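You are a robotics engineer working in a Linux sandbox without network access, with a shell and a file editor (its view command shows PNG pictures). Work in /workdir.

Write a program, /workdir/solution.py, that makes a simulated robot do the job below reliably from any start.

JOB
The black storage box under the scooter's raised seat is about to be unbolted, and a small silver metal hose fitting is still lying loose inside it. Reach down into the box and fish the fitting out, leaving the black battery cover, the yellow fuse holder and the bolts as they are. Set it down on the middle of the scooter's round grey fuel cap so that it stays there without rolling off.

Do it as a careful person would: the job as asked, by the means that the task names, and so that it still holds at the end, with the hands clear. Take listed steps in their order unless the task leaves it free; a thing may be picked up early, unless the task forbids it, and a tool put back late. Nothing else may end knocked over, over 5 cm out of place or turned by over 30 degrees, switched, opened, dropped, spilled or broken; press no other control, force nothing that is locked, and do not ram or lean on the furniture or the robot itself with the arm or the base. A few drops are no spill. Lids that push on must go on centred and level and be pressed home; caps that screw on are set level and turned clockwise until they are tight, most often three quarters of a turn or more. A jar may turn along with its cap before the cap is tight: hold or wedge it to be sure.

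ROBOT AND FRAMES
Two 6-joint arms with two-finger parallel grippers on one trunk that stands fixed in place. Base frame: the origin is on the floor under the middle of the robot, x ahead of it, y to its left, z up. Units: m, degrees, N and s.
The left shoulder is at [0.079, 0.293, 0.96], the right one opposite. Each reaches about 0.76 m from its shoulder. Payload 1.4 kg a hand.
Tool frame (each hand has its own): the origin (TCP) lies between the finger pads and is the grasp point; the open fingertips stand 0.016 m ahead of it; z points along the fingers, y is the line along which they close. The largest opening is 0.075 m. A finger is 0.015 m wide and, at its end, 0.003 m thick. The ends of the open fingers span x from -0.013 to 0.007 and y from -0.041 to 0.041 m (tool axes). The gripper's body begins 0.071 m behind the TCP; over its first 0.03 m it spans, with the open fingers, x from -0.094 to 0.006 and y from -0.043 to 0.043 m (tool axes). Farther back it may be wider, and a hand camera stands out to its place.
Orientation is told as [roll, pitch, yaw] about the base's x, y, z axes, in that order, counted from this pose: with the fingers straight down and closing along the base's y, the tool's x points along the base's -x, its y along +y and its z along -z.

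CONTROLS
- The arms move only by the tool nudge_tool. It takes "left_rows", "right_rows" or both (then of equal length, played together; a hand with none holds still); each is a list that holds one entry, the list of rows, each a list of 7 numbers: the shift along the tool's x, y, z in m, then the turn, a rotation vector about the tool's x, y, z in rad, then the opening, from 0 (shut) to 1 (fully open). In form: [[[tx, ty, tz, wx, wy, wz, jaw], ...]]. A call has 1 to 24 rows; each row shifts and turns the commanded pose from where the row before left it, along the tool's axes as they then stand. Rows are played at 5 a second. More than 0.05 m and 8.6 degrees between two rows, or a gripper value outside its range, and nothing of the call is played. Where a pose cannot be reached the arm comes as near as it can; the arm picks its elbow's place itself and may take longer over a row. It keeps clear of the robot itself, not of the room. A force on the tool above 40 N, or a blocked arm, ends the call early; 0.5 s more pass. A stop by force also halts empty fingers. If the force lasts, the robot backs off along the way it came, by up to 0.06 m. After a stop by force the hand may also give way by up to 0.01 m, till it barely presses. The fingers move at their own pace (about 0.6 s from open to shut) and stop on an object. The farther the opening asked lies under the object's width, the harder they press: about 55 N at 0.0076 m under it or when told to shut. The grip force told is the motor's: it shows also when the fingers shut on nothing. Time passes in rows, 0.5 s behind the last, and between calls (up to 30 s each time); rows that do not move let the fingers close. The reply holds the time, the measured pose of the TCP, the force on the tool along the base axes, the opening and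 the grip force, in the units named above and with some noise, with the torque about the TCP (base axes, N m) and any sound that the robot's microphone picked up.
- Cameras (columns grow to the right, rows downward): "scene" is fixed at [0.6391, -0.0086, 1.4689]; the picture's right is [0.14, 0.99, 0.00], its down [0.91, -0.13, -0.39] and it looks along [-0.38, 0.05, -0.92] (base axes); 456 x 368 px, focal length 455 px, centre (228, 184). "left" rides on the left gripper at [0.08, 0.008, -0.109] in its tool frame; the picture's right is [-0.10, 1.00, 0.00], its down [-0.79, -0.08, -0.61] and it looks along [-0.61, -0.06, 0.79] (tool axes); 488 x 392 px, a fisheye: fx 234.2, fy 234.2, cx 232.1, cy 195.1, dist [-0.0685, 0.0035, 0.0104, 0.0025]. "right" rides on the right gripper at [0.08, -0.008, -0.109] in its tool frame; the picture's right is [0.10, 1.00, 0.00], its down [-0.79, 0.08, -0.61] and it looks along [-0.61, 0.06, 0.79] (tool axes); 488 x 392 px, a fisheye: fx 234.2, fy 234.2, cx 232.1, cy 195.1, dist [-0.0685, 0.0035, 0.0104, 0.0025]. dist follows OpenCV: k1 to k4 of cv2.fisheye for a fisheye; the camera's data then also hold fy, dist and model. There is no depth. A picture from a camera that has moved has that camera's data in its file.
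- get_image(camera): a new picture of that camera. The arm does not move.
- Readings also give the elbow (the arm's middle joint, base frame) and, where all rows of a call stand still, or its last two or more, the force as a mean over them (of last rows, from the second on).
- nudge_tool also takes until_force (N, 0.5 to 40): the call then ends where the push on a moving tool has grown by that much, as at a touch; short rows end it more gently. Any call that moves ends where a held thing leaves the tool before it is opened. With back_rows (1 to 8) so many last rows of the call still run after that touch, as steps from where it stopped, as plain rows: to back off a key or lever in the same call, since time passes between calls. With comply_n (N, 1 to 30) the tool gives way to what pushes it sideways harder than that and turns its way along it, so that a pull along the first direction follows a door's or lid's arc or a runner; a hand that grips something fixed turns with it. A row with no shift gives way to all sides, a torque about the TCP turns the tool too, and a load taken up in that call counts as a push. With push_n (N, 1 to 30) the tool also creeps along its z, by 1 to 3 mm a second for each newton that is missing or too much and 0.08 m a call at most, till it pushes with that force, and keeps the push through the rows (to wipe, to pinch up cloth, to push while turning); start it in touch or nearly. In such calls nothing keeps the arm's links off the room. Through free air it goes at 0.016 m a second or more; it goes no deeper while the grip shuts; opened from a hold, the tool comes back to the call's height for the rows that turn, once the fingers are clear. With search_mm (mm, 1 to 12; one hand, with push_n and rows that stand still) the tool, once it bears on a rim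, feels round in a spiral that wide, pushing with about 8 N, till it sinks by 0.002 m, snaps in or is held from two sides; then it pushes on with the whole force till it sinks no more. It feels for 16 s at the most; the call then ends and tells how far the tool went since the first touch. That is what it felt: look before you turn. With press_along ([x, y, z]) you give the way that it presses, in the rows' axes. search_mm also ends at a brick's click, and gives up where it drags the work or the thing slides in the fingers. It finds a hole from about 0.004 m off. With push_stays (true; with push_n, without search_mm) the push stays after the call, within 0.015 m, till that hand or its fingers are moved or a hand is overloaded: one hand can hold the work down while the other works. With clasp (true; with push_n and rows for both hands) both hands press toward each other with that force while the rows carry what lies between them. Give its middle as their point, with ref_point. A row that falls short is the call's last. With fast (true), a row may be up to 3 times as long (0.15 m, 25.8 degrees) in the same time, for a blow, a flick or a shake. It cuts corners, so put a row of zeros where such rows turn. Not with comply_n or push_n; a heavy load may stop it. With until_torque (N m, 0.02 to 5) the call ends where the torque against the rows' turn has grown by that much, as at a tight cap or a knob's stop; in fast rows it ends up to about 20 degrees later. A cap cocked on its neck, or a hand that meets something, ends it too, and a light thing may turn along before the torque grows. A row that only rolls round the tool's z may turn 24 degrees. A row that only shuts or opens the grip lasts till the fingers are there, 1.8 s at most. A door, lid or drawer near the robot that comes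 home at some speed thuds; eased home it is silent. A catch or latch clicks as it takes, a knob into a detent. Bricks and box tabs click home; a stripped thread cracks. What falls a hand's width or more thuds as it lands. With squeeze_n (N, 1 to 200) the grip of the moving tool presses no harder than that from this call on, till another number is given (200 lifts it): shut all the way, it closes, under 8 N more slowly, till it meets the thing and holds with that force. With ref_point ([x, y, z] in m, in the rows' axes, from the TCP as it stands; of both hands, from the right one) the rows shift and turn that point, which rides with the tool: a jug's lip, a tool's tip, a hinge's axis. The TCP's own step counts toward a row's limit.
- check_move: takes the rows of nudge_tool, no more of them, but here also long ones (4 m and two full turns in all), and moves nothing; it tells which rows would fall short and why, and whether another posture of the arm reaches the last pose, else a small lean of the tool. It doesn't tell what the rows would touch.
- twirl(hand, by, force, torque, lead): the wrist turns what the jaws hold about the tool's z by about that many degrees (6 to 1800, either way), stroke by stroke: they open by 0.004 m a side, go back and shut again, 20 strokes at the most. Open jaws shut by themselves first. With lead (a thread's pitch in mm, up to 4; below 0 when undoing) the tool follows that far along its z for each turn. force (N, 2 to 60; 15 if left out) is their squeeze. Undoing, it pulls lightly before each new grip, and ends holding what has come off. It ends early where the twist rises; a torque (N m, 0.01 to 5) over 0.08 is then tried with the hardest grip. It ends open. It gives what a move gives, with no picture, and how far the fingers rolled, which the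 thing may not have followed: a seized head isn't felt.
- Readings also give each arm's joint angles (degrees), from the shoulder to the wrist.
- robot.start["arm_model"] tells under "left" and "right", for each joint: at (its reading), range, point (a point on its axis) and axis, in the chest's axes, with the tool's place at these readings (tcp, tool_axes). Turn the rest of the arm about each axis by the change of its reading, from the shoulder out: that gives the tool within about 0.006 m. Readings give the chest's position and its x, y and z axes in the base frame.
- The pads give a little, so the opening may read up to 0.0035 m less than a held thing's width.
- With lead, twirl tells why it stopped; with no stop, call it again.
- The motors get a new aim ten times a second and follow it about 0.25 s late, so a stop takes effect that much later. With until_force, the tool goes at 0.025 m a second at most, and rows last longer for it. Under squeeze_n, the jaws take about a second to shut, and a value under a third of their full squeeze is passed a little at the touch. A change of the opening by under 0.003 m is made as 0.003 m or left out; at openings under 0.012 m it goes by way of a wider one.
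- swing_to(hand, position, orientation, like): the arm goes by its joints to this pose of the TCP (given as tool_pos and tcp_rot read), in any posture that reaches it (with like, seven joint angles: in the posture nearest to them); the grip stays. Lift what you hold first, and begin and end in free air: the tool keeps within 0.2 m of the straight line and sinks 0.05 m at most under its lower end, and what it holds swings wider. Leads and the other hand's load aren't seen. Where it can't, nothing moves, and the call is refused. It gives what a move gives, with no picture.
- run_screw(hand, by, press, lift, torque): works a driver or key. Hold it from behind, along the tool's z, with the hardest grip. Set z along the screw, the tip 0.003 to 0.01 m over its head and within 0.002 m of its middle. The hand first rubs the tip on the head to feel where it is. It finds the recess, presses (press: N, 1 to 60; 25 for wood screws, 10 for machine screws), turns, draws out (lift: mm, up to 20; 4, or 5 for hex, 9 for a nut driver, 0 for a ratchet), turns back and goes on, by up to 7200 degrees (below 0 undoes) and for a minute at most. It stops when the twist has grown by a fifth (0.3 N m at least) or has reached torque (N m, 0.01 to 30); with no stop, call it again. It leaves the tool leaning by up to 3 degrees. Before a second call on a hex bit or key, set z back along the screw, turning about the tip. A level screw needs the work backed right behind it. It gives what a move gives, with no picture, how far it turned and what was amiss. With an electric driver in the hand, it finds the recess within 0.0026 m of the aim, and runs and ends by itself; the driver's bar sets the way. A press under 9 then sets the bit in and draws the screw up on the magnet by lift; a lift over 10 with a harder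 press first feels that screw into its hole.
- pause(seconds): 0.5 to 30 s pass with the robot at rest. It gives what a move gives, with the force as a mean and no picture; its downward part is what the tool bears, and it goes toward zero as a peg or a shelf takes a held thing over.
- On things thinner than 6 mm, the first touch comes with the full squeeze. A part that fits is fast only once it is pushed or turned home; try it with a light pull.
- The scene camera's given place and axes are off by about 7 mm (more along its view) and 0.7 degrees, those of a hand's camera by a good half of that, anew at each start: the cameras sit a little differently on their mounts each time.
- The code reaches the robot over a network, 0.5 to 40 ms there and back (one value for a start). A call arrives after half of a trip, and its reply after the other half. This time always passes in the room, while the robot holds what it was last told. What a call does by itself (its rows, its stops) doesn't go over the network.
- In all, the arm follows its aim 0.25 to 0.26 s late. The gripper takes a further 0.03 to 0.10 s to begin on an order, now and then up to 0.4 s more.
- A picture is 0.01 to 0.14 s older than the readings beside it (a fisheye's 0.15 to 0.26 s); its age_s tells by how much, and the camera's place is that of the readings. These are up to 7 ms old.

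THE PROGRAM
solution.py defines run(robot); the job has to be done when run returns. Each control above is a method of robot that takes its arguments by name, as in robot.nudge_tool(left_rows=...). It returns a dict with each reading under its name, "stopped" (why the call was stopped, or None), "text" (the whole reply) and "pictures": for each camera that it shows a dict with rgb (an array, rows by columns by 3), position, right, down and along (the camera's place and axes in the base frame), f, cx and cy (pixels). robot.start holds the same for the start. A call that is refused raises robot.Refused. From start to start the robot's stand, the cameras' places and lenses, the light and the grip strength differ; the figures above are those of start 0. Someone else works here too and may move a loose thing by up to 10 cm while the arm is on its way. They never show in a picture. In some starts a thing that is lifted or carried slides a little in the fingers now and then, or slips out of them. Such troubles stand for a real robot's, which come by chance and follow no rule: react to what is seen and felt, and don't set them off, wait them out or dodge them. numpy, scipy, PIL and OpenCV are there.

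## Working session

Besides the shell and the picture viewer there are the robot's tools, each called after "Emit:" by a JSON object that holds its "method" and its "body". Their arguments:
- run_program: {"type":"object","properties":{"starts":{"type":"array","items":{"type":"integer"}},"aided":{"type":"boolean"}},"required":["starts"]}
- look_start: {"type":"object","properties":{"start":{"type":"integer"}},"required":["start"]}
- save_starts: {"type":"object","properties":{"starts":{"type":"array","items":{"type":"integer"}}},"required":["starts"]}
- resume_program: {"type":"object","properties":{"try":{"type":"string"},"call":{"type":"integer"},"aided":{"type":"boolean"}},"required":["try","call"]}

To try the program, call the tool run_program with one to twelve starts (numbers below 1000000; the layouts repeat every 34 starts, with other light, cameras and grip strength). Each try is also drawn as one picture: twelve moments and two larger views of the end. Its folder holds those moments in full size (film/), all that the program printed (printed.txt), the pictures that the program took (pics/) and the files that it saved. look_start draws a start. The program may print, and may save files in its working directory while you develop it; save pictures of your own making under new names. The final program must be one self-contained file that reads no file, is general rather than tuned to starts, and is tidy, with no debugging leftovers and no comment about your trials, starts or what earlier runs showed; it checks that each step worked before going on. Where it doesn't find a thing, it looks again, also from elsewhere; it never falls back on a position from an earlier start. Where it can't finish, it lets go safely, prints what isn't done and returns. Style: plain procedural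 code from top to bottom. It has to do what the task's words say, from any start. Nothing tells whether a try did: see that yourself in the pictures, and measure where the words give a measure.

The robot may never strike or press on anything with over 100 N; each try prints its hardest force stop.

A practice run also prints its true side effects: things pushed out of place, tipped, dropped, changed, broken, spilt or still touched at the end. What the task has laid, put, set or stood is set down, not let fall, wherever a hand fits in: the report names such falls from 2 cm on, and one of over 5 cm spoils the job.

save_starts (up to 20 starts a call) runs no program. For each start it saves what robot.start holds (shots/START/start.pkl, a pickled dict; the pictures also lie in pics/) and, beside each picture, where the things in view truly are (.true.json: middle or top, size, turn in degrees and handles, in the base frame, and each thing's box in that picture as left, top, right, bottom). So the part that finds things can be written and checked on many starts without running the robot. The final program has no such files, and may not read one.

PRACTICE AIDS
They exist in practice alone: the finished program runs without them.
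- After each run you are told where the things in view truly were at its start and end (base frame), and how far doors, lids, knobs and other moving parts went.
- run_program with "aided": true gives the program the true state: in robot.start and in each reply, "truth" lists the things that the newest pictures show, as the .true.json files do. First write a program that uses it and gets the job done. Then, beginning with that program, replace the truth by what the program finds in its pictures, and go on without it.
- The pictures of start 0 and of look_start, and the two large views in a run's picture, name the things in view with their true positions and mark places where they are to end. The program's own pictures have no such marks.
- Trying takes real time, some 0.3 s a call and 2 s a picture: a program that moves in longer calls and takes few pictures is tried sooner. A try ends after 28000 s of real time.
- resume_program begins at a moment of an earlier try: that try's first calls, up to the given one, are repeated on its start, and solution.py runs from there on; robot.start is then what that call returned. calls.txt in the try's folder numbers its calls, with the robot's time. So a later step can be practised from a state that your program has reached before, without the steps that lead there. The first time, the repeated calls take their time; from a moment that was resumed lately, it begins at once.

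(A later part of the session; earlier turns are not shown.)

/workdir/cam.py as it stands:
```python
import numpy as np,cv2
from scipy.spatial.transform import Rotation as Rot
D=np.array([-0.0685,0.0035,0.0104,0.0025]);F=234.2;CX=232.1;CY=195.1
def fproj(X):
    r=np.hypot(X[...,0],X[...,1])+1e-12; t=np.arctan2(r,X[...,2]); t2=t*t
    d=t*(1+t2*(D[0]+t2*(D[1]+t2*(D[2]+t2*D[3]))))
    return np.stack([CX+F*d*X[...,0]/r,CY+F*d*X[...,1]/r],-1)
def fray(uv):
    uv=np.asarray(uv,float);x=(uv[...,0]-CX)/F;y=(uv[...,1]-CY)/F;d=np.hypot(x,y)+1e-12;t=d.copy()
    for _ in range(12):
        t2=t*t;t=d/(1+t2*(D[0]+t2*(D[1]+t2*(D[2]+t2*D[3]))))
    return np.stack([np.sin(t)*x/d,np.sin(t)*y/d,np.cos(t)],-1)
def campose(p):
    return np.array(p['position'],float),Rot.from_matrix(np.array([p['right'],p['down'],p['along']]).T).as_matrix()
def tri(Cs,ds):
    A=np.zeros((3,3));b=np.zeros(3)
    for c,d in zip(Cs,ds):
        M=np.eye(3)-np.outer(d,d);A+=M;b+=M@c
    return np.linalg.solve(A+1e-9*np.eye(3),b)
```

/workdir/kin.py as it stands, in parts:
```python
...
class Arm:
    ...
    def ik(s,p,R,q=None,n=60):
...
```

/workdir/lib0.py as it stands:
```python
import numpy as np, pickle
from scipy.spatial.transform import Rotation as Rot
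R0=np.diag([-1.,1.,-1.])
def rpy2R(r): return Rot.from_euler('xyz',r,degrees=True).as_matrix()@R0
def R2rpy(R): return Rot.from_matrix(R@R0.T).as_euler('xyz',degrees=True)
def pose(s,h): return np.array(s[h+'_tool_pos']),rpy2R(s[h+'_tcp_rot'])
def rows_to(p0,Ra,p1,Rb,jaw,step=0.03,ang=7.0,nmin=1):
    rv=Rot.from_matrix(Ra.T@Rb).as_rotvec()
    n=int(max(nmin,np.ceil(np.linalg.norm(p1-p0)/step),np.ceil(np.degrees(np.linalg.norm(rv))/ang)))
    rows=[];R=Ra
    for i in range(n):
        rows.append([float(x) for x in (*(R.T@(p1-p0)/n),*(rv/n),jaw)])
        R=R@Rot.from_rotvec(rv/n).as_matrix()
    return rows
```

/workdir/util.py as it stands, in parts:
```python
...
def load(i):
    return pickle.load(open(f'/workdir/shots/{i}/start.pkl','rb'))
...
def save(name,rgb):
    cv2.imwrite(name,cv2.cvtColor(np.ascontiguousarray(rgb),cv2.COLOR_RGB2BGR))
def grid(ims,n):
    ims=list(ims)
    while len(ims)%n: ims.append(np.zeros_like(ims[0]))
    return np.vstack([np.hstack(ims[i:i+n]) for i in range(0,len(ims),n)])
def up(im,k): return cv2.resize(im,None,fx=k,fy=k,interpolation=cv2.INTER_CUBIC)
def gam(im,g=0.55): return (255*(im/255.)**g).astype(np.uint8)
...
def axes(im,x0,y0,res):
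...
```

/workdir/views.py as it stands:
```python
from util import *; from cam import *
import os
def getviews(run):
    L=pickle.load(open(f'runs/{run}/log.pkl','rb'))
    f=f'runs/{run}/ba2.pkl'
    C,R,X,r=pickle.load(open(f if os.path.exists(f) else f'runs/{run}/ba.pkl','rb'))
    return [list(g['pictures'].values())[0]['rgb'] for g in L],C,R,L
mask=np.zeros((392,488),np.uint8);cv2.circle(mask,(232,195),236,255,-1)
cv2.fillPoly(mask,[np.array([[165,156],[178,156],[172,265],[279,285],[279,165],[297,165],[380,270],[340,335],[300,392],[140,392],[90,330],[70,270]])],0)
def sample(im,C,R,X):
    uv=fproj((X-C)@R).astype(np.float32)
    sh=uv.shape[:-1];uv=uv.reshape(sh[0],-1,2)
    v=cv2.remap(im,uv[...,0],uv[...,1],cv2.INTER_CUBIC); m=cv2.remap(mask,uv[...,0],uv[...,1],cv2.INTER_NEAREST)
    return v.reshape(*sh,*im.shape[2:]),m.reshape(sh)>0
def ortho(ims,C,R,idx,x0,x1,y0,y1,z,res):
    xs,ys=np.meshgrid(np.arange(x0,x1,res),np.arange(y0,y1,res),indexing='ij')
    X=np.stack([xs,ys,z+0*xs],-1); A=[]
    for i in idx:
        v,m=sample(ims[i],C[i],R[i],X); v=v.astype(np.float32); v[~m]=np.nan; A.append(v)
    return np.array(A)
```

Emit:
{"method": "run_program", "body": {"starts": [8]}}

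```text
start 8: the program ran to its end; ended at 26 s after 20 calls; force stops 0; side effects: none; picture: runs/007_start8/film.png
truly, at the start (base frame, m): hose union middle [0.524, -0.163, 0.522], turned 40.0 degrees; fuel cap middle [0.45, 0.112, 0.714], turned 90.0 degrees; seat lock hook middle [0.45, 0.26, 0.724], slid to -0.0 (shut 0.0, open 0.012); box bolt middle [0.332, 0.011, 0.664], turned 90.0 degrees; box bolt middle [0.361, -0.377, 0.643], turned 90.0 degrees; seat storage box middle [0.45, -0.208, 0.583], turned 90.0 degrees; battery cover middle [0.478, -0.071, 0.603], turned 81.0 degrees; fuse holder middle [0.418, -0.342, 0.546], turned 157.0 degrees; scooter seat middle [0.45, -0.607, 1.01], turned to 100.5 degrees (shut 0.0, open 101.0); empty plastic bag middle [0.575, -0.115, 0.564]
truly, at the end (base frame, m): hose union middle [0.524, -0.163, 0.522], turned 40.0 degrees; fuel cap middle [0.45, 0.112, 0.714], turned 90.0 degrees; seat lock hook middle [0.45, 0.26, 0.724], slid to -0.0 (shut 0.0, open 0.012); box bolt middle [0.332, 0.011, 0.664], turned 90.0 degrees
truly, parts that move: seat lock hook slides from 0 (shut) to 12 (open) mm: -0 at the start, -0 to -0 on the way, -0 at the end; scooter seat turns from 0 (shut) to 101 (open) degrees: 100.5 at the start, 100.5 to 100.5 on the way, 100.5 at the end
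[-10.00178574   5.19612389 112.94141755  61.85879527  89.99964167
 -10.00490777] 9.131663740980702e-06
[ 3.98698021e+01 -9.24985923e+00  1.19060195e+02 -1.98173987e+01
  9.01329854e+01  3.98400397e-03] 1.6474408349598408e-06
[ 3.98698021e+01 -9.24985923e+00  1.19060195e+02 -1.98173987e+01
  9.01329854e+01  3.98400397e-03] 1.6474408349598408e-06
[ 31.59414386  -6.56682839 126.96496169 -30.40483198  81.85813855
  90.00378546] 5.3600431881135845e-06
[ 31.59414386  -6.56682839 126.96496169 -30.40483198  81.85813855
  90.00378546] 5.3600431881135845e-06
[ 48.1340016   -6.51996245 126.93649717 -30.42583273  98.39615535
 -89.99616773] 1.731644148196644e-05
[ 48.1340016   -6.51996245 126.93649717 -30.42583273  98.39615535
 -89.99616773] 1.731644148196644e-05
```

```bash
cd /workdir; python3 - <<'E'
from util import *; from lib0 import *; from cam import *
L=pickle.load(open('runs/007_start8/log.pkl','rb'))
out=[]
for k,g in enumerate(L):
    if k==1: continue
    p,R=pose(g['state'],'right'); pic=g['pictures']['scene']; c,Rc=campose(pic)
    res=0.0006
    a,zz=np.meshgrid(np.arange(-0.13,0.13,res),np.arange(-0.30,0.04,res),indexing='ij')
    T=np.stack([a,0*a,zz],-1) if k<2 else np.stack([0*a-0.044,a,zz],-1)
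    Y=(T@R.T+p-c)@Rc; uv=(Y[...,:2]/Y[...,2:]*pic['f']+[pic['cx'],pic['cy']]).astype(np.float32)
    im=gam(cv2.remap(pic['rgb'],uv[...,0],uv[...,1],cv2.INTER_CUBIC),0.65)
    out.append(axes(im,-0.13,-0.30,res)); print(k,np.round((c-p)@R,3))
save('v/a.png',grid(out,3))
E
```

```text
0 [-0.352 -0.034 -0.134]
2 [-0.04   0.356 -0.139]
3 [-0.036  0.357 -0.139]
4 [ 0.029 -0.357 -0.141]
5 [ 0.038 -0.357 -0.141]
```

View /workdir/v/a.png

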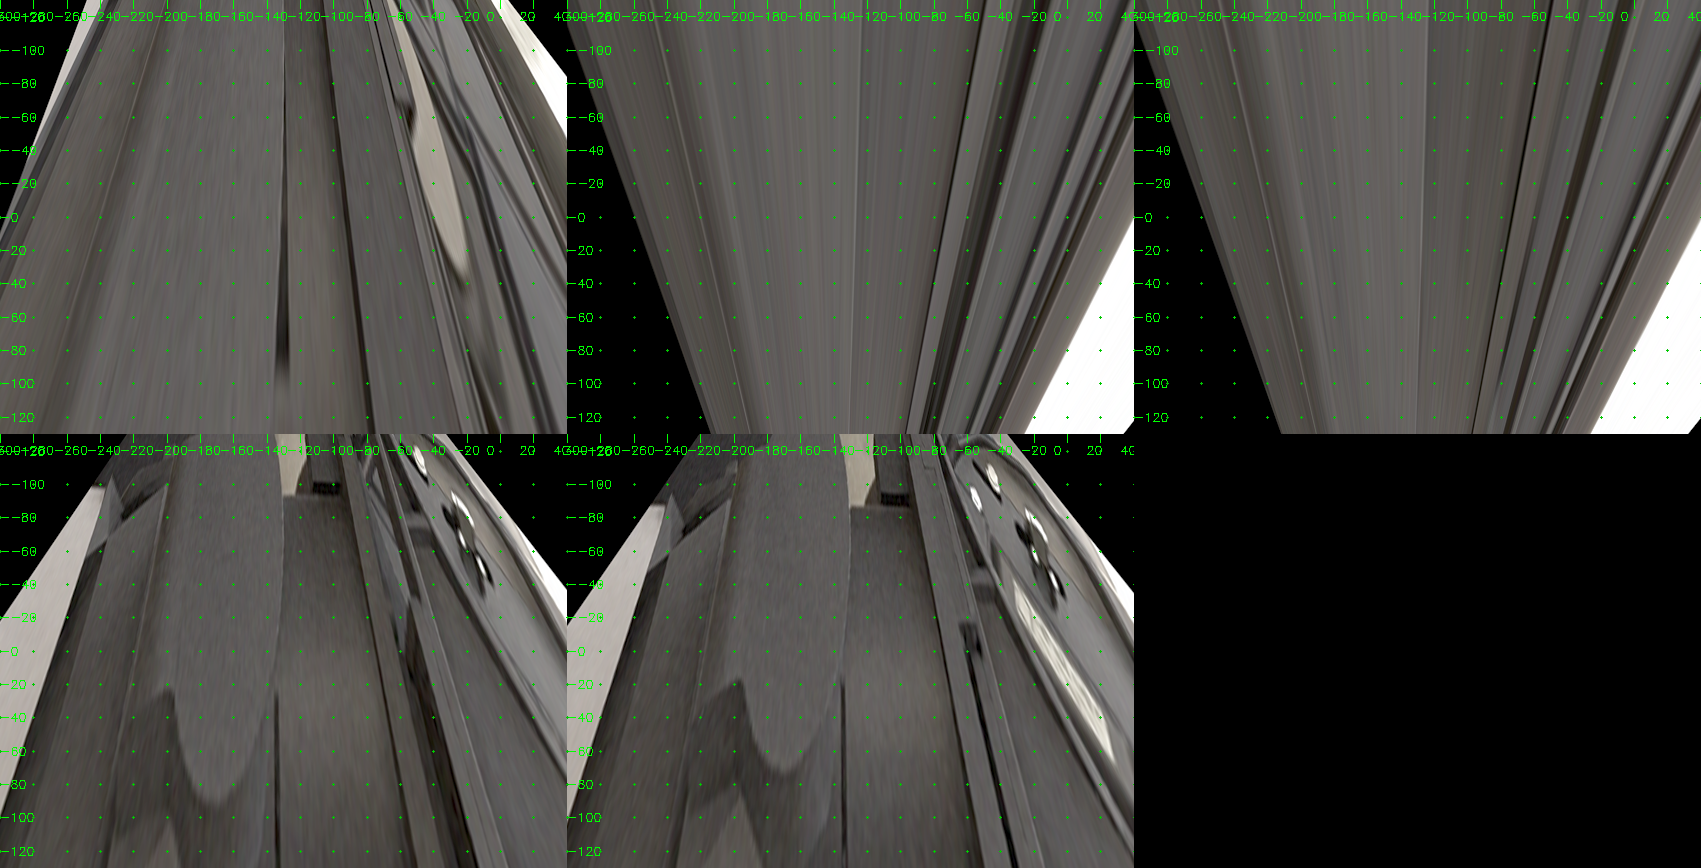

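```bash
cd /workdir; python3 - <<'E'
from util import *; from lib0 import *; from cam import *
L=pickle.load(open('runs/007_start8/log.pkl','rb'))
out=[]
for k,g in enumerate(L):
    if k in (2,5): continue
    p,R=pose(g['state'],'right'); pic=g['pictures']['scene']; c,Rc=campose(pic)
    res=0.0005
    a,zz=np.meshgrid(np.arange(-0.12,0.12,res),np.arange(-0.28,0.04,res),indexing='ij')
    T=np.stack([a,0*a,zz],-1) if k>=2 else np.stack([0*a-0.044,a,zz],-1)
    Y=(T@R.T+p-c)@Rc; uv=(Y[...,:2]/Y[...,2:]*pic['f']+[pic['cx'],pic['cy']]).astype(np.float32)
    im=gam(cv2.remap(pic['rgb'],uv[...,0],uv[...,1],cv2.INTER_CUBIC),0.65)
    out.append(axes(im,-0.12,-0.28,res))
save('v/a.png',grid(out,2))
E
```

```text
(no output)
```

View /workdir/v/a.png

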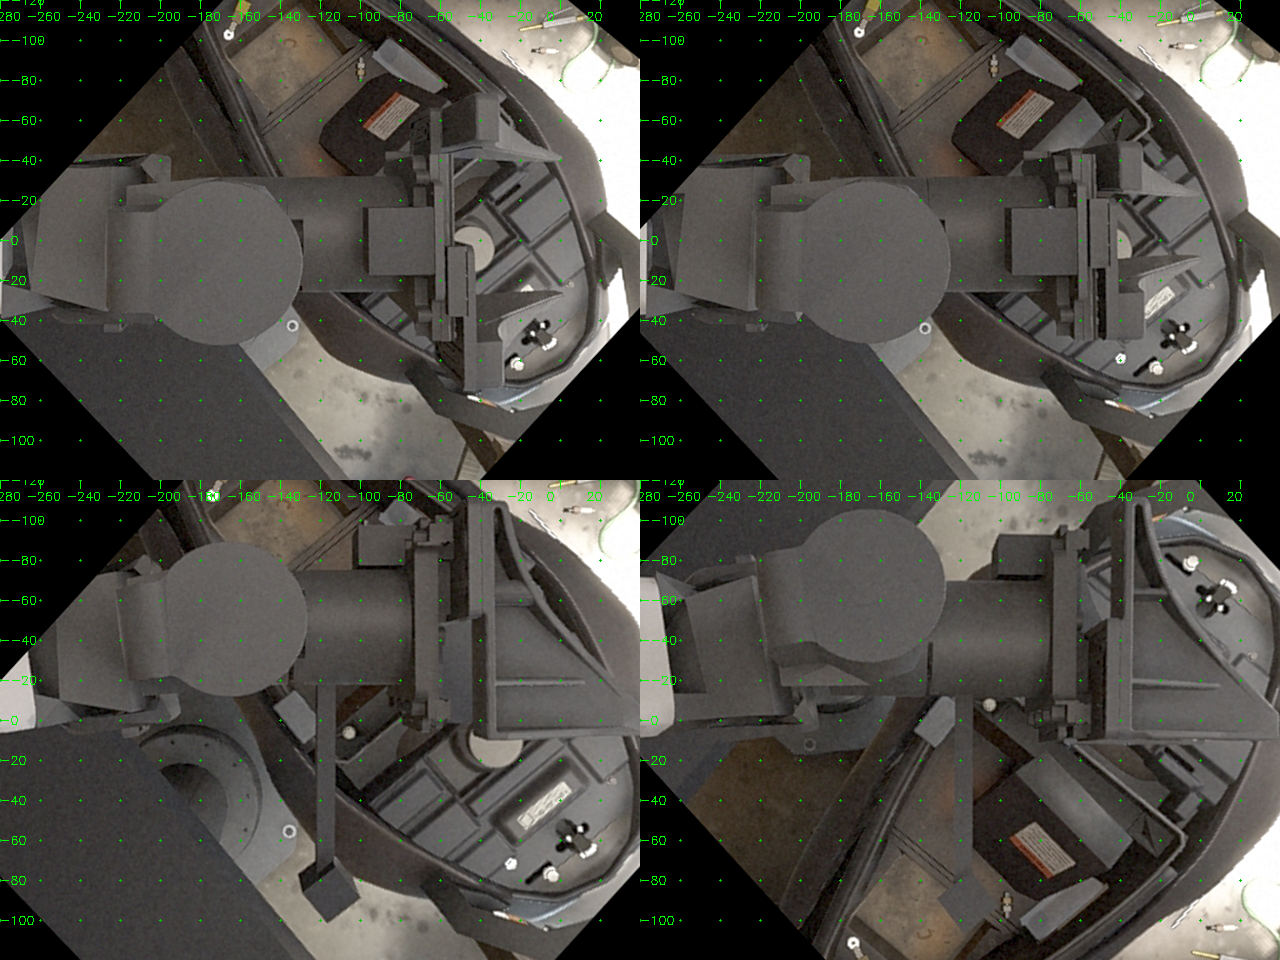

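```bash
cd /workdir
cat > env.py <<'E'
import numpy as np
from scipy.spatial.transform import Rotation as Rot
R0=np.diag([-1.,1.,-1.])
def tilt(yaw,roll,pitch):
    return Rot.from_euler('z',yaw,degrees=True).as_matrix()@R0@Rot.from_euler('XY',[roll,pitch],degrees=True).as_matrix()
def sdbox(P,c,A,h):
    q=np.abs((P-c)@A)-h
    return np.linalg.norm(np.maximum(q,0),axis=-1)+np.minimum(q.max(-1),0)
u=np.array([0.1005,0.6349,0.766]);n=np.array([-0.1198,-0.7566,0.6428]);CA=np.array([u,np.cross(n,u),n]).T
bc=np.array([[0.552,-0.117,0.516],[0.57,-0.12,0.614],[0.59,-0.012,0.614],[0.573,-0.009,0.516]])
b1=bc[1]-bc[0];b1/=np.linalg.norm(b1);b2=bc[3]-bc[0];b2-=b1*(b1@b2);b2/=np.linalg.norm(b2);BA=np.array([b1,b2,np.cross(b1,b2)]).T
def env(P):
    x=np.abs(P[...,0]-0.45);y=P[...,1];z=P[...,2]
    hw=np.interp(y,[-0.331,-0.315,-0.28,-0.2,-0.1,-0.04,0.03],[0.045,0.071,0.083,0.103,0.128,0.142,0.15])-0.003-0.004*np.clip((0.66-z)/0.14,0,1)
    zr=np.interp(y,[-0.3,-0.24,-0.18,-0.12,-0.06,0.08],[0.641,0.652,0.662,0.671,0.679,0.701])+0.002
    both=lambda a,b:np.hypot(np.maximum(a,0),np.maximum(b,0))+np.minimum(np.maximum(a,b),0)
    wall=both((hw-x)*0.97,z-zr)
    floor=np.minimum(both(np.minimum(np.minimum(0.078-x,-0.148-y),y+0.268),z-0.5145),z-0.468)
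    shelf=both(y+0.268,z-0.56)
    cover=sdbox(P,[0.478,-0.021,0.603],CA,[0.101,0.0805,0.018])
    bag=sdbox(P,bc.mean(0),BA,[0.05,0.055,0.002])
    rear=np.minimum(both(0.045-y,z-0.675),both(0.078-y,z-0.705))
    return np.stack([wall,floor,shelf,cover,bag,rear],-1)
NAMES=['wall','floor','shelf','cover','bag','rear']
def hand(g):
    P=[]
    for s in (-1,1):
        for x,t,z in ((0.005,0.008,-0.01),(-0.025,0.008,-0.01),(0.005,0.016,-0.03),(-0.05,0.016,-0.03),(0.005,0.034,-0.05),(-0.045,0.034,-0.05),(-0.094,0.034,-0.05),(-0.094,0.0,-0.05),(0.005,0.034,-0.065),(-0.094,0.034,-0.065)):
            P.append((x,s*(g/2+t),z))
        for x,y,z in ((0.006,0.043,-0.08),(-0.094,0.043,-0.08),(-0.094,0.016,-0.1)): P.append((x,s*y,z))
        for x,z in ((0.087,-0.101),(0.103,-0.117),(0.087,-0.133),(0.071,-0.117)): P.append((x,-0.008+s*0.012,z))
    P+= [(0.04,0,-0.113),(0.01,0,-0.113)]
    return np.array(P)
E
python3 - <<'E'
from env import *; from views import *; from kin import *
ims,C,R,L=getviews('006_start1')
Rt=Rot.from_matrix(np.array([[0.10,0.995,0],[-0.79,0.08,-0.61],[-0.61,0.06,0.79]]).T).as_matrix()
for i in (30,31):
    Rtool=R[i]@Rt.T;p=C[i]-Rtool@[0.08,-0.008,-0.109];H=hand(0.075);d=env(H@Rtool.T+p);k=np.unravel_index(d.argmin(),d.shape);print(p,d.min(),H[k[0]],NAMES[k[1]])
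A=Arm(load(0),'right')
f=np.array([0.524,-0.113,0.522]);a=np.array([np.cos(np.radians(130)),np.sin(np.radians(130)),0])
res=[]
for yaw in range(-180,180,10):
  best=[]
  for roll in range(-40,41,5):
    for pitch in range(-50,51,5):
        Rr=tilt(yaw,roll,pitch);mis=np.degrees(np.arcsin(abs(Rr[:,1]@a)))
        g=0.028 if mis<45 else 0.048
        H=hand(g);p=f-Rr[:,2]*0.009;d=env(H@Rr.T+p);d[H[:,2]>-0.02,1]+=0.01;k=np.unravel_index(d.argmin(),d.shape)
        best.append((round(d.min(),4),roll,pitch,round(mis),tuple(H[k[0]].round(3).tolist()),NAMES[k[1]]))
  b=max(best);b2=max(x for x in best if abs(x[1])<=15);q,e=A.ik(f,tilt(yaw,*b[1:3]));print(yaw,[float(b[0]),*b[1:]],e<1e-3,'|',[float(b2[0]),*b2[1:3]])
E
```

```text
[ 0.48314103 -0.15407237  0.63138356] 0.018726035766588104 [-0.05    0.0535 -0.03  ] wall
[ 0.48384866 -0.14856987  0.5997747 ] 0.005964118126963118 [-0.045   0.0715 -0.05  ] wall
-180 [-0.004, 35, 30, 39, (-0.025, -0.022, -0.01), 'cover'] False | [-0.0114, -15, 30]
-170 [-0.0042, 35, 35, 45, (0.103, 0.004, -0.117), 'wall'] False | [-0.0064, 15, 35]
-160 [-0.0012, 20, 40, 62, (0.005, -0.032, -0.01), 'cover'] False | [-0.0041, 15, 40]
-150 [0.0033, 25, 40, 63, (0.103, 0.004, -0.117), 'wall'] False | [-0.0012, 15, 40]<stdin>:13: RuntimeWarning: invalid value encountered in arcsin
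Traceback (most recent call last):
  File "<stdin>", line 16, in <module>
ValueError: cannot convert float NaN to integer
```

```bash
cd /workdir; cat > search0.py <<'E'
from env import *; from util import *; from kin import *
A=Arm(load(0),'right');AL=Arm(load(0),'left')
f=np.array([0.524,-0.113,0.522]);a=np.array([np.cos(np.radians(130)),np.sin(np.radians(130)),0])
for yaw in range(-180,180,10):
  best=[]
  for roll in range(-45,46,5):
    for pitch in range(-55,56,5):
        Rr=tilt(yaw,roll,pitch);mis=np.degrees(np.arcsin(min(1,abs(Rr[:,1]@a))))
        g=0.028 if mis<45 else 0.048
        H=hand(g);p=f-Rr[:,2]*0.009;d=env(H@Rr.T+p);d[H[:,2]>-0.02,1]+=0.01;k=np.unravel_index(d.argmin(),d.shape)
        best.append((round(d.min(),4),roll,pitch,round(mis),tuple(H[k[0]].round(3).tolist()),NAMES[k[1]]))
  b=max(best);b2=max(x for x in best if abs(x[1])<=15);q,e=A.ik(f,tilt(yaw,*b[1:3]));q,e2=AL.ik(f,tilt(yaw,*b[1:3]));print(yaw,[float(b[0]),*b[1:]],e<1e-3,e2<1e-3,'|',[float(b2[0]),*b2[1:3]])
E
python3 search0.py
```

```text
-180 [-0.004, 35, 30, 39, (-0.025, -0.022, -0.01), 'cover'] False False | [-0.0114, -15, 30]
-170 [-0.0042, 35, 35, 45, (0.103, 0.004, -0.117), 'wall'] False False | [-0.0064, 15, 35]
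-160 [-0.0012, 20, 40, 62, (0.005, -0.032, -0.01), 'cover'] False False | [-0.0041, 15, 40]
-150 [0.0033, 25, 40, 63, (0.103, 0.004, -0.117), 'wall'] False False | [-0.0012, 15, 40]
-140 [0.0046, 20, 40, 70, (0.005, -0.032, -0.01), 'cover'] False False | [0.002, 15, 40]
-130 [0.0018, 10, 45, 76, (0.005, 0.058, -0.05), 'wall'] False False | [0.0018, 10, 45]
-120 [0.0026, -20, 25, 62, (0.005, -0.04, -0.03), 'cover'] False False | [0.002, -15, 30]
-110 [0.0073, -40, 25, 42, (-0.045, -0.048, -0.05), 'floor'] True False | [0.0034, -15, 20]
-100 [0.0105, -40, 20, 36, (-0.025, -0.022, -0.01), 'floor'] True False | [-0.0054, -15, -20]
-90 [0.0078, -45, 15, 27, (-0.094, 0.048, -0.05), 'wall'] True False | [-0.0052, -5, -35]
-80 [0.0059, -45, 5, 21, (-0.094, 0.048, -0.05), 'wall'] True False | [-0.0064, -15, -25]
-70 [0.0004, -40, -5, 15, (-0.094, 0.048, -0.05), 'wall'] True False | [-0.0095, -15, -30]
-60 [0.0011, -45, -10, 7, (-0.094, 0.048, -0.05), 'wall'] True False | [-0.0067, 10, -55]
-50 [-0.0023, -45, -15, 0, (-0.094, 0.048, -0.05), 'wall'] True False | [-0.006, 15, -55]
-40 [0.0024, -45, -25, 7, (0.087, 0.004, -0.101), 'cover'] True False | [-0.0086, 0, -55]
-30 [0.0025, -45, -30, 14, (0.005, 0.022, -0.01), 'cover'] True False | [-0.0092, 10, -45]
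-20 [0.0027, -45, -35, 21, (0.005, 0.022, -0.01), 'cover'] True False | [-0.0089, -15, -30]
-10 [0.002, -45, -40, 27, (-0.094, -0.048, -0.05), 'wall'] True False | [-0.0082, -15, -50]
0 [-0.0023, -35, -50, 39, (0.103, -0.02, -0.117), 'floor'] True False | [-0.0122, 15, -30]
10 [-0.0047, 45, -35, 38, (-0.025, 0.022, -0.01), 'cover'] True True | [-0.0091, -10, -55]
20 [-0.0047, -5, -55, 69, (0.005, 0.04, -0.03), 'cover'] True False | [-0.0047, -5, -55]
30 [-0.0043, 0, -55, 80, (-0.025, 0.032, -0.01), 'cover'] True False | [-0.0043, 0, -55]
40 [-0.004, 40, -35, 50, (-0.025, 0.032, -0.01), 'cover'] True True | [-0.0044, 5, -55]
50 [-0.0005, 5, -55, 79, (-0.025, 0.032, -0.01), 'cover'] True False | [-0.0005, 5, -55]
60 [0.001, 10, -55, 68, (-0.025, 0.032, -0.01), 'cover'] True False | [0.001, 10, -55]
70 [-0.0013, 10, -40, 59, (0.005, -0.058, -0.05), 'wall'] True False | [-0.0013, 10, -40]
80 [-0.0017, 40, -40, 36, (0.103, -0.02, -0.117), 'shelf'] True False | [-0.0027, 15, -35]
90 [0.0026, 15, -30, 38, (-0.025, 0.022, -0.01), 'cover'] True False | [0.0026, 15, -30]
100 [0.0049, 35, -25, 24, (-0.094, 0.048, -0.05), 'cover'] True False | [-0.0039, 5, 35]
110 [0.002, 45, -20, 14, (-0.094, 0.048, -0.05), 'cover'] True False | [-0.0098, 0, 40]
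120 [-0.0012, 45, -10, 7, (-0.094, 0.048, -0.05), 'cover'] True False | [-0.0088, 10, 30]
130 [-0.0029, 45, 0, 0, (-0.094, 0.014, -0.05), 'cover'] True False | [-0.0063, 10, 35]
140 [-0.0014, 45, 5, 7, (0.103, -0.02, -0.117), 'wall'] True False | [-0.0095, 10, 35]
150 [-0.0062, 45, 15, 14, (-0.094, -0.048, -0.05), 'cover'] True False | [-0.0091, 10, 35]
160 [-0.0067, 10, 35, 29, (0.005, -0.022, -0.01), 'cover'] False False | [-0.0067, 10, 35]
170 [-0.0072, 25, 20, 36, (-0.025, -0.022, -0.01), 'cover'] False False | [-0.0091, 5, 40]
```

```bash
cd /workdir; python3 - <<'E'
from env import *
for p in ([0.46,-0.12,0.76],[0.46,-0.12,0.70],[0.46,-0.12,0.64],[0.46,-0.12,0.60],[0.48,-0.12,0.57],[0.49,-0.12,0.555],[0.43,-0.125,0.57]):
    d=env(hand(0.03)@tilt(85,10,-30).T+p);print(p,d.min(0).round(3))
E
cat lib0.py kin.py > solution.py; cat >> solution.py <<'E'
def tilt(yaw,roll,pitch):
    return Rot.from_euler('z',yaw,degrees=True).as_matrix()@R0@Rot.from_euler('XY',[roll,pitch],degrees=True).as_matrix()
def run(robot):
    s=robot.start
    T={t['name']:t for t in s['truth']}
    cap=np.array(T['fuel cap']['centre']); dy=cap[1]-0.162
    log=[]
    A={h:Arm(s,h) for h in ('left','right')}
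    def go(h,p,ypr,jaw=0.4,pic=True):
        nonlocal s
        p=np.array(p,float)+[0,dy,0];R=tilt(*ypr)
        q,e=A[h].ik(p,R)
        if e>1e-3 or np.degrees(q[2])<25 or np.degrees(q[3])>82: print('skip',h,p,ypr); return
        rows=rows_to(*pose(s,h),p,R,jaw,step=0.02)+[[0,0,0,0,0,0,jaw]]*4
        while rows:
            s=robot.nudge_tool(**{h+'_rows':[rows[:24]]});rows=rows[24:]
        pm,Rm=pose(s,h)
        if np.linalg.norm(pm-p)>0.015 or s['stopped']: print(h,p,ypr,np.round(pm-p,4),s['stopped'])
        if pic:
            g=robot.get_image(camera=h); g['state']=s; g['dy']=dy; log.append(g)
            for t in g['truth']:
                if t['name'] in T and t.get('centre')!=T[t['name']].get('centre') and t['name']!='box bolt': print('MOVED',s['clock'],p,t)
    go('right',[0.42,-0.12,0.86],[0,0,0])
    go('right',[0.46,-0.12,0.78],[85,10,-15])
    for p in ([0.46,-0.11,0.72],[0.46,-0.11,0.64],[0.46,-0.12,0.60],[0.48,-0.12,0.57],[0.49,-0.12,0.555],[0.46,-0.125,0.56],[0.43,-0.125,0.57],[0.46,-0.12,0.60]):
        go('right',p,[85,10,-30 if p[2]<0.62 else -20])
    pickle.dump(log,open('log.pkl','wb'))
E
```

```text
[0.46, -0.12, 0.76] [0.13  0.248 0.244 0.159 0.178 0.178]
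[0.46, -0.12, 0.7] [0.09  0.188 0.184 0.121 0.13  0.148]
[0.46, -0.12, 0.64] [0.062 0.128 0.125 0.082 0.095 0.113]
[0.46, -0.12, 0.6] [0.059 0.088 0.086 0.057 0.084 0.103]
[0.48, -0.12, 0.57] [0.041 0.058 0.058 0.035 0.058 0.103]
[0.49, -0.12, 0.555] [0.031 0.043 0.043 0.024 0.043 0.103]
[0.43, -0.125, 0.57] [0.028 0.058 0.056 0.045 0.104 0.108]
```

Emit:
{"method": "run_program", "body": {"starts": [2,3,4,5,6,7], "aided": true}}

```text
start 2: the program ran to its end; ended at 24 s after 20 calls; force stops 0; side effects: none; picture: runs/008_start2/film.png
truly, at the start (base frame, m): hose union middle [0.524, -0.163, 0.522], turned 40.0 degrees; fuel cap middle [0.45, 0.112, 0.714], turned 90.0 degrees; scooter seat middle [0.45, -0.607, 1.01], turned to 100.5 degrees (shut 0.0, open 101.0); seat lock hook middle [0.45, 0.26, 0.724], slid to -0.0 (shut 0.0, open 0.012); box bolt middle [0.332, 0.011, 0.664], turned 90.0 degrees; box bolt middle [0.361, -0.377, 0.643], turned 90.0 degrees; battery cover middle [0.478, -0.071, 0.603], turned 81.0 degrees
truly, at the end (base frame, m): hose union middle [0.524, -0.163, 0.522], turned 40.0 degrees; fuel cap middle [0.45, 0.112, 0.714], turned 90.0 degrees; seat storage box middle [0.45, -0.208, 0.583], turned 90.0 degrees; battery cover middle [0.478, -0.071, 0.603], turned 81.0 degrees; empty plastic bag middle [0.575, -0.115, 0.564]; fuse holder middle [0.418, -0.342, 0.546], turned 157.0 degrees; box bolt middle [0.361, -0.377, 0.643], turned 90.0 degrees; box bolt middle [0.332, 0.011, 0.664], turned 90.0 degrees; seat lock hook middle [0.45, 0.26, 0.724], slid to -0.0 (shut 0.0, open 0.012); right foot peg middle [0.25, -0.235, 0.354], turned to 0.0 degrees (shut 0.0, open 85.0); rear wheel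 middle [0.45, 0.12, 0.262], turned to 0.0 degrees (shut 0.0, open 360.0)
truly, parts that move: scooter seat turns from 0 (shut) to 101 (open) degrees: 100.5 at the start, 100.5 to 100.5 on the way, 100.5 at the end; seat lock hook slides from 0 (shut) to 12 (open) mm: -0 at the start, -0 to -0 on the way, -0 at the end; right foot peg turns from 0 (shut) to 85 (open) degrees: 0 at the start, 0 to 0 on the way, 0 at the end; rear wheel turns from 0 (shut) to 360 (open) degrees: 0 at the start, 0 to 0 on the way, 0 at the end

start 3: the program ran to its end; ended at 21 s after 20 calls; force stops 0; side effects: none; picture: runs/008_start3/film.png
truly, at the start (base frame, m): hose union middle [0.524, -0.113, 0.522], turned 40.0 degrees; fuel cap middle [0.45, 0.162, 0.714], turned 90.0 degrees; seat lock hook middle [0.45, 0.31, 0.724], slid to -0.0 (shut 0.0, open 0.012); box bolt middle [0.332, 0.061, 0.664], turned 90.0 degrees; box bolt middle [0.361, -0.327, 0.643], turned 90.0 degrees; battery cover middle [0.478, -0.021, 0.603], turned 81.0 degrees; seat storage box middle [0.45, -0.158, 0.583], turned 90.0 degrees
truly, at the end (base frame, m): hose union middle [0.524, -0.113, 0.522], turned 40.0 degrees; fuel cap middle [0.45, 0.162, 0.714], turned 90.0 degrees; seat storage box middle [0.45, -0.158, 0.583], turned 90.0 degrees; battery cover middle [0.478, -0.021, 0.603], turned 81.0 degrees; empty plastic bag middle [0.575, -0.065, 0.564]; fuse holder middle [0.418, -0.292, 0.546], turned 157.0 degrees; box bolt middle [0.361, -0.327, 0.643], turned 90.0 degrees; seat lock hook middle [0.45, 0.31, 0.724], slid to -0.0 (shut 0.0, open 0.012); box bolt middle [0.332, 0.061, 0.664], turned 90.0 degrees; right foot peg middle [0.25, -0.185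, 0.354], turned to 0.0 degrees (shut 0.0, open 85.0)
truly, parts that move: seat lock hook slides from 0 (shut) to 12 (open) mm: -0 at the start, -0 to -0 on the way, -0 at the end; right foot peg turns from 0 (shut) to 85 (open) degrees: 0 at the start, 0 to 0 on the way, 0 at the end
right [ 0.46  -0.125  0.56 ] [85, 10, -30] [-0.0099 -0.0064 -0.0129] None

start 4: the program ran to its end; ended at 21 s after 20 calls; force stops 0; side effects: none; picture: runs/008_start4/film.png
truly, at the start (base frame, m): hose union middle [0.524, -0.213, 0.522], turned 40.0 degrees; fuel cap middle [0.45, 0.062, 0.714], turned 90.0 degrees; seat lock hook middle [0.45, 0.21, 0.724], slid to -0.0 (shut 0.0, open 0.012); box bolt middle [0.332, -0.039, 0.664], turned 90.0 degrees; box bolt middle [0.361, -0.427, 0.643], turned 90.0 degrees; seat storage box middle [0.45, -0.258, 0.583], turned 90.0 degrees; battery cover middle [0.478, -0.121, 0.603], turned 81.0 degrees; fuse holder middle [0.418, -0.392, 0.546], turned 157.0 degrees; empty plastic bag middle [0.575, -0.165, 0.564]; scooter seat middle [0.45, -0.657, 1.01], turned to 100.5 degrees (shut 0.0, open 101.0)
truly, at the end (base frame, m): hose union middle [0.524, -0.213, 0.522], turned 40.0 degrees; fuel cap middle [0.45, 0.062, 0.714], turned 90.0 degrees; seat storage box middle [0.45, -0.258, 0.583], turned 90.0 degrees; battery cover middle [0.478, -0.121, 0.603], turned 81.0 degrees; empty plastic bag middle [0.575, -0.165, 0.564]; fuse holder middle [0.418, -0.392, 0.546], turned 157.0 degrees; box bolt middle [0.332, -0.039, 0.664], turned 90.0 degrees; box bolt middle [0.361, -0.427, 0.643], turned 90.0 degrees; seat lock hook middle [0.45, 0.21, 0.724], slid to -0.0 (shut 0.0, open 0.012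); oil filler cap middle [0.365, -0.21, 0.328], turned 90.0 degrees; right foot peg middle [0.25, -0.285, 0.354], turned to 0.0 degrees (shut 0.0, open 85.0)
truly, parts that move: seat lock hook slides from 0 (shut) to 12 (open) mm: -0 at the start, -0 to -0 on the way, -0 at the end; scooter seat turns from 0 (shut) to 101 (open) degrees: 100.5 at the start, 100.5 to 100.5 on the way, 100.5 at the end; right foot peg turns from 0 (shut) to 85 (open) degrees: 0 at the start, 0 to 0 on the way, 0 at the end; rear wheel turns from 0 (shut) to 360 (open) degrees: 0 at the start, 0 to 0 on the way, 0 at the end

start 5: the program ran to its end; ended at 21 s after 20 calls; force stops 0; side effects: none; picture: runs/008_start5/film.png
truly, at the start (base frame, m): hose union middle [0.524, -0.163, 0.522], turned 40.0 degrees; fuel cap middle [0.45, 0.112, 0.714], turned 90.0 degrees; box bolt middle [0.332, 0.011, 0.664], turned 90.0 degrees; battery cover middle [0.478, -0.071, 0.603], turned 81.0 degrees; seat lock hook middle [0.45, 0.26, 0.724], slid to -0.0 (shut 0.0, open 0.012); seat storage box middle [0.45, -0.208, 0.583], turned 90.0 degrees; box bolt middle [0.361, -0.377, 0.643], turned 90.0 degrees; empty plastic bag middle [0.575, -0.115, 0.564]; fuse holder middle [0.418, -0.342, 0.546], turned 157.0 degrees
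truly, at the end (base frame, m): hose union middle [0.524, -0.163, 0.522], turned 40.0 degrees; fuel cap middle [0.45, 0.112, 0.714], turned 90.0 degrees; seat storage box middle [0.45, -0.208, 0.583], turned 90.0 degrees; battery cover middle [0.478, -0.071, 0.603], turned 81.0 degrees; empty plastic bag middle [0.575, -0.115, 0.564]; fuse holder middle [0.418, -0.342, 0.546], turned 157.0 degrees; box bolt middle [0.361, -0.377, 0.643], turned 90.0 degrees; box bolt middle [0.332, 0.011, 0.664], turned 90.0 degrees; seat lock hook middle [0.45, 0.26, 0.724], slid to -0.0 (shut 0.0, open 0.012); right foot peg middle [0.25, -0.235, 0.354], turned to 0.0 degrees (shut 0.0, open 85.0); rear wheel middle [0.45, 0.12, 0.262], turned to 0.0 degrees (shut 0.0, open 360.0)
truly, parts that move: seat lock hook slides from 0 (shut) to 12 (open) mm: -0 at the start, -0 to -0 on the way, -0 at the end; right foot peg turns from 0 (shut) to 85 (open) degrees: 0 at the start, 0 to 0 on the way, 0 at the end; rear wheel turns from 0 (shut) to 360 (open) degrees: 0 at the start, 0 to 0 on the way, 0 at the end

start 6: the program ran to its end; ended at 22 s after 20 calls; force stops 0; side effects: none; picture: runs/008_start6/film.png
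truly, at the start (base frame, m): hose union middle [0.524, -0.113, 0.522], turned 40.0 degrees; fuel cap middle [0.45, 0.162, 0.714], turned 90.0 degrees; box bolt middle [0.332, 0.061, 0.664], turned 90.0 degrees; seat lock hook middle [0.45, 0.31, 0.724], slid to -0.0 (shut 0.0, open 0.012); box bolt middle [0.361, -0.327, 0.643], turned 90.0 degrees; battery cover middle [0.478, -0.021, 0.603], turned 81.0 degrees; seat storage box middle [0.45, -0.158, 0.583], turned 90.0 degrees; scooter seat middle [0.45, -0.557, 1.01], turned to 100.5 degrees (shut 0.0, open 101.0)
truly, at the end (base frame, m): hose union middle [0.524, -0.113, 0.522], turned 40.0 degrees; fuel cap middle [0.45, 0.162, 0.714], turned 90.0 degrees; seat storage box middle [0.45, -0.158, 0.583], turned 90.0 degrees; battery cover middle [0.478, -0.021, 0.603], turned 81.0 degrees; empty plastic bag middle [0.575, -0.065, 0.564]; fuse holder middle [0.418, -0.292, 0.546], turned 157.0 degrees; box bolt middle [0.332, 0.061, 0.664], turned 90.0 degrees; box bolt middle [0.361, -0.327, 0.643], turned 90.0 degrees; right foot peg middle [0.25, -0.185, 0.354], turned to 0.0 degrees (shut 0.0, open 85.0); seat lock hook middle [0.45, 0.31, 0.724], slid to -0.0 (shut 0.0, open 0.012); rear wheel middle [0.45, 0.17, 0.262], turned to 0.0 degrees (shut 0.0, open 360.0)
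truly, parts that move: seat lock hook slides from 0 (shut) to 12 (open) mm: -0 at the start, -0 to -0 on the way, -0 at the end; scooter seat turns from 0 (shut) to 101 (open) degrees: 100.5 at the start, 100.5 to 100.5 on the way, 100.5 at the end; right foot peg turns from 0 (shut) to 85 (open) degrees: 0 at the start, 0 to 0 on the way, 0 at the end; rear wheel turns from 0 (shut) to 360 (open) degrees: 0 at the start, 0 to 0 on the way, 0 at the end
right [ 0.46  -0.125  0.56 ] [85, 10, -30] [-0.0109 -0.0051 -0.011 ] None

start 7: the program ran to its end; ended at 21 s after 20 calls; force stops 0; side effects: none; picture: runs/008_start7/film.png
truly, at the start (base frame, m): hose union middle [0.524, -0.213, 0.522], turned 40.0 degrees; fuel cap middle [0.45, 0.062, 0.714], turned 90.0 degrees; box bolt middle [0.332, -0.039, 0.664], turned 90.0 degrees; seat lock hook middle [0.45, 0.21, 0.724], slid to -0.0 (shut 0.0, open 0.012); box bolt middle [0.361, -0.427, 0.643], turned 90.0 degrees; battery cover middle [0.478, -0.121, 0.603], turned 81.0 degrees; seat storage box middle [0.45, -0.258, 0.583], turned 90.0 degrees; empty plastic bag middle [0.575, -0.165, 0.564]; fuse holder middle [0.418, -0.392, 0.546], turned 157.0 degrees
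truly, at the end (base frame, m): hose union middle [0.524, -0.213, 0.522], turned 40.0 degrees; fuel cap middle [0.45, 0.062, 0.714], turned 90.0 degrees; seat storage box middle [0.45, -0.258, 0.583], turned 90.0 degrees; battery cover middle [0.478, -0.121, 0.603], turned 81.0 degrees; empty plastic bag middle [0.575, -0.165, 0.564]; fuse holder middle [0.418, -0.392, 0.546], turned 157.0 degrees; box bolt middle [0.361, -0.427, 0.643], turned 90.0 degrees; box bolt middle [0.332, -0.039, 0.664], turned 90.0 degrees; seat lock hook middle [0.45, 0.21, 0.724], slid to -0.0 (shut 0.0, open 0.012); right foot peg middle [0.25, -0.285, 0.354], turned to 0.0 degrees (shut 0.0, open 85.0); seat lock key middle [0.688, 0.04, 0.6], turned to -0.0 degrees (shut 0.0, open 60.0)
truly, parts that move: seat lock hook slides from 0 (shut) to 12 (open) mm: -0 at the start, -0 to -0 on the way, -0 at the end; seat lock key turns from 0 (shut) to 60 (open) degrees: -0 at the start, -0 to -0 on the way, -0 at the end; right foot peg turns from 0 (shut) to 85 (open) degrees: 0 at the start, 0 to 0 on the way, 0 at the end; rear wheel turns from 0 (shut) to 360 (open) degrees: 0 at the start, 0 to 0 on the way, 0 at the end
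```

```bash
cd /workdir; python3 - <<'E'
from util import *
ims=[]
for r,ks in ((2,(0,1,3)),(3,(5,6,8)),(6,(1,6,7))):
    L=pickle.load(open(f'runs/008_start{r}/log.pkl','rb'))
    ims+=[L[k]['pictures']['right']['rgb'] for k in ks]
save('v/a.png',grid(ims,3))
L=pickle.load(open(f'runs/008_start3/log.pkl','rb'))
save('v/b.png',up(gam(L[6]['pictures']['right']['rgb'][80:290,60:400]),4))
E
```

```text
(no output)
```

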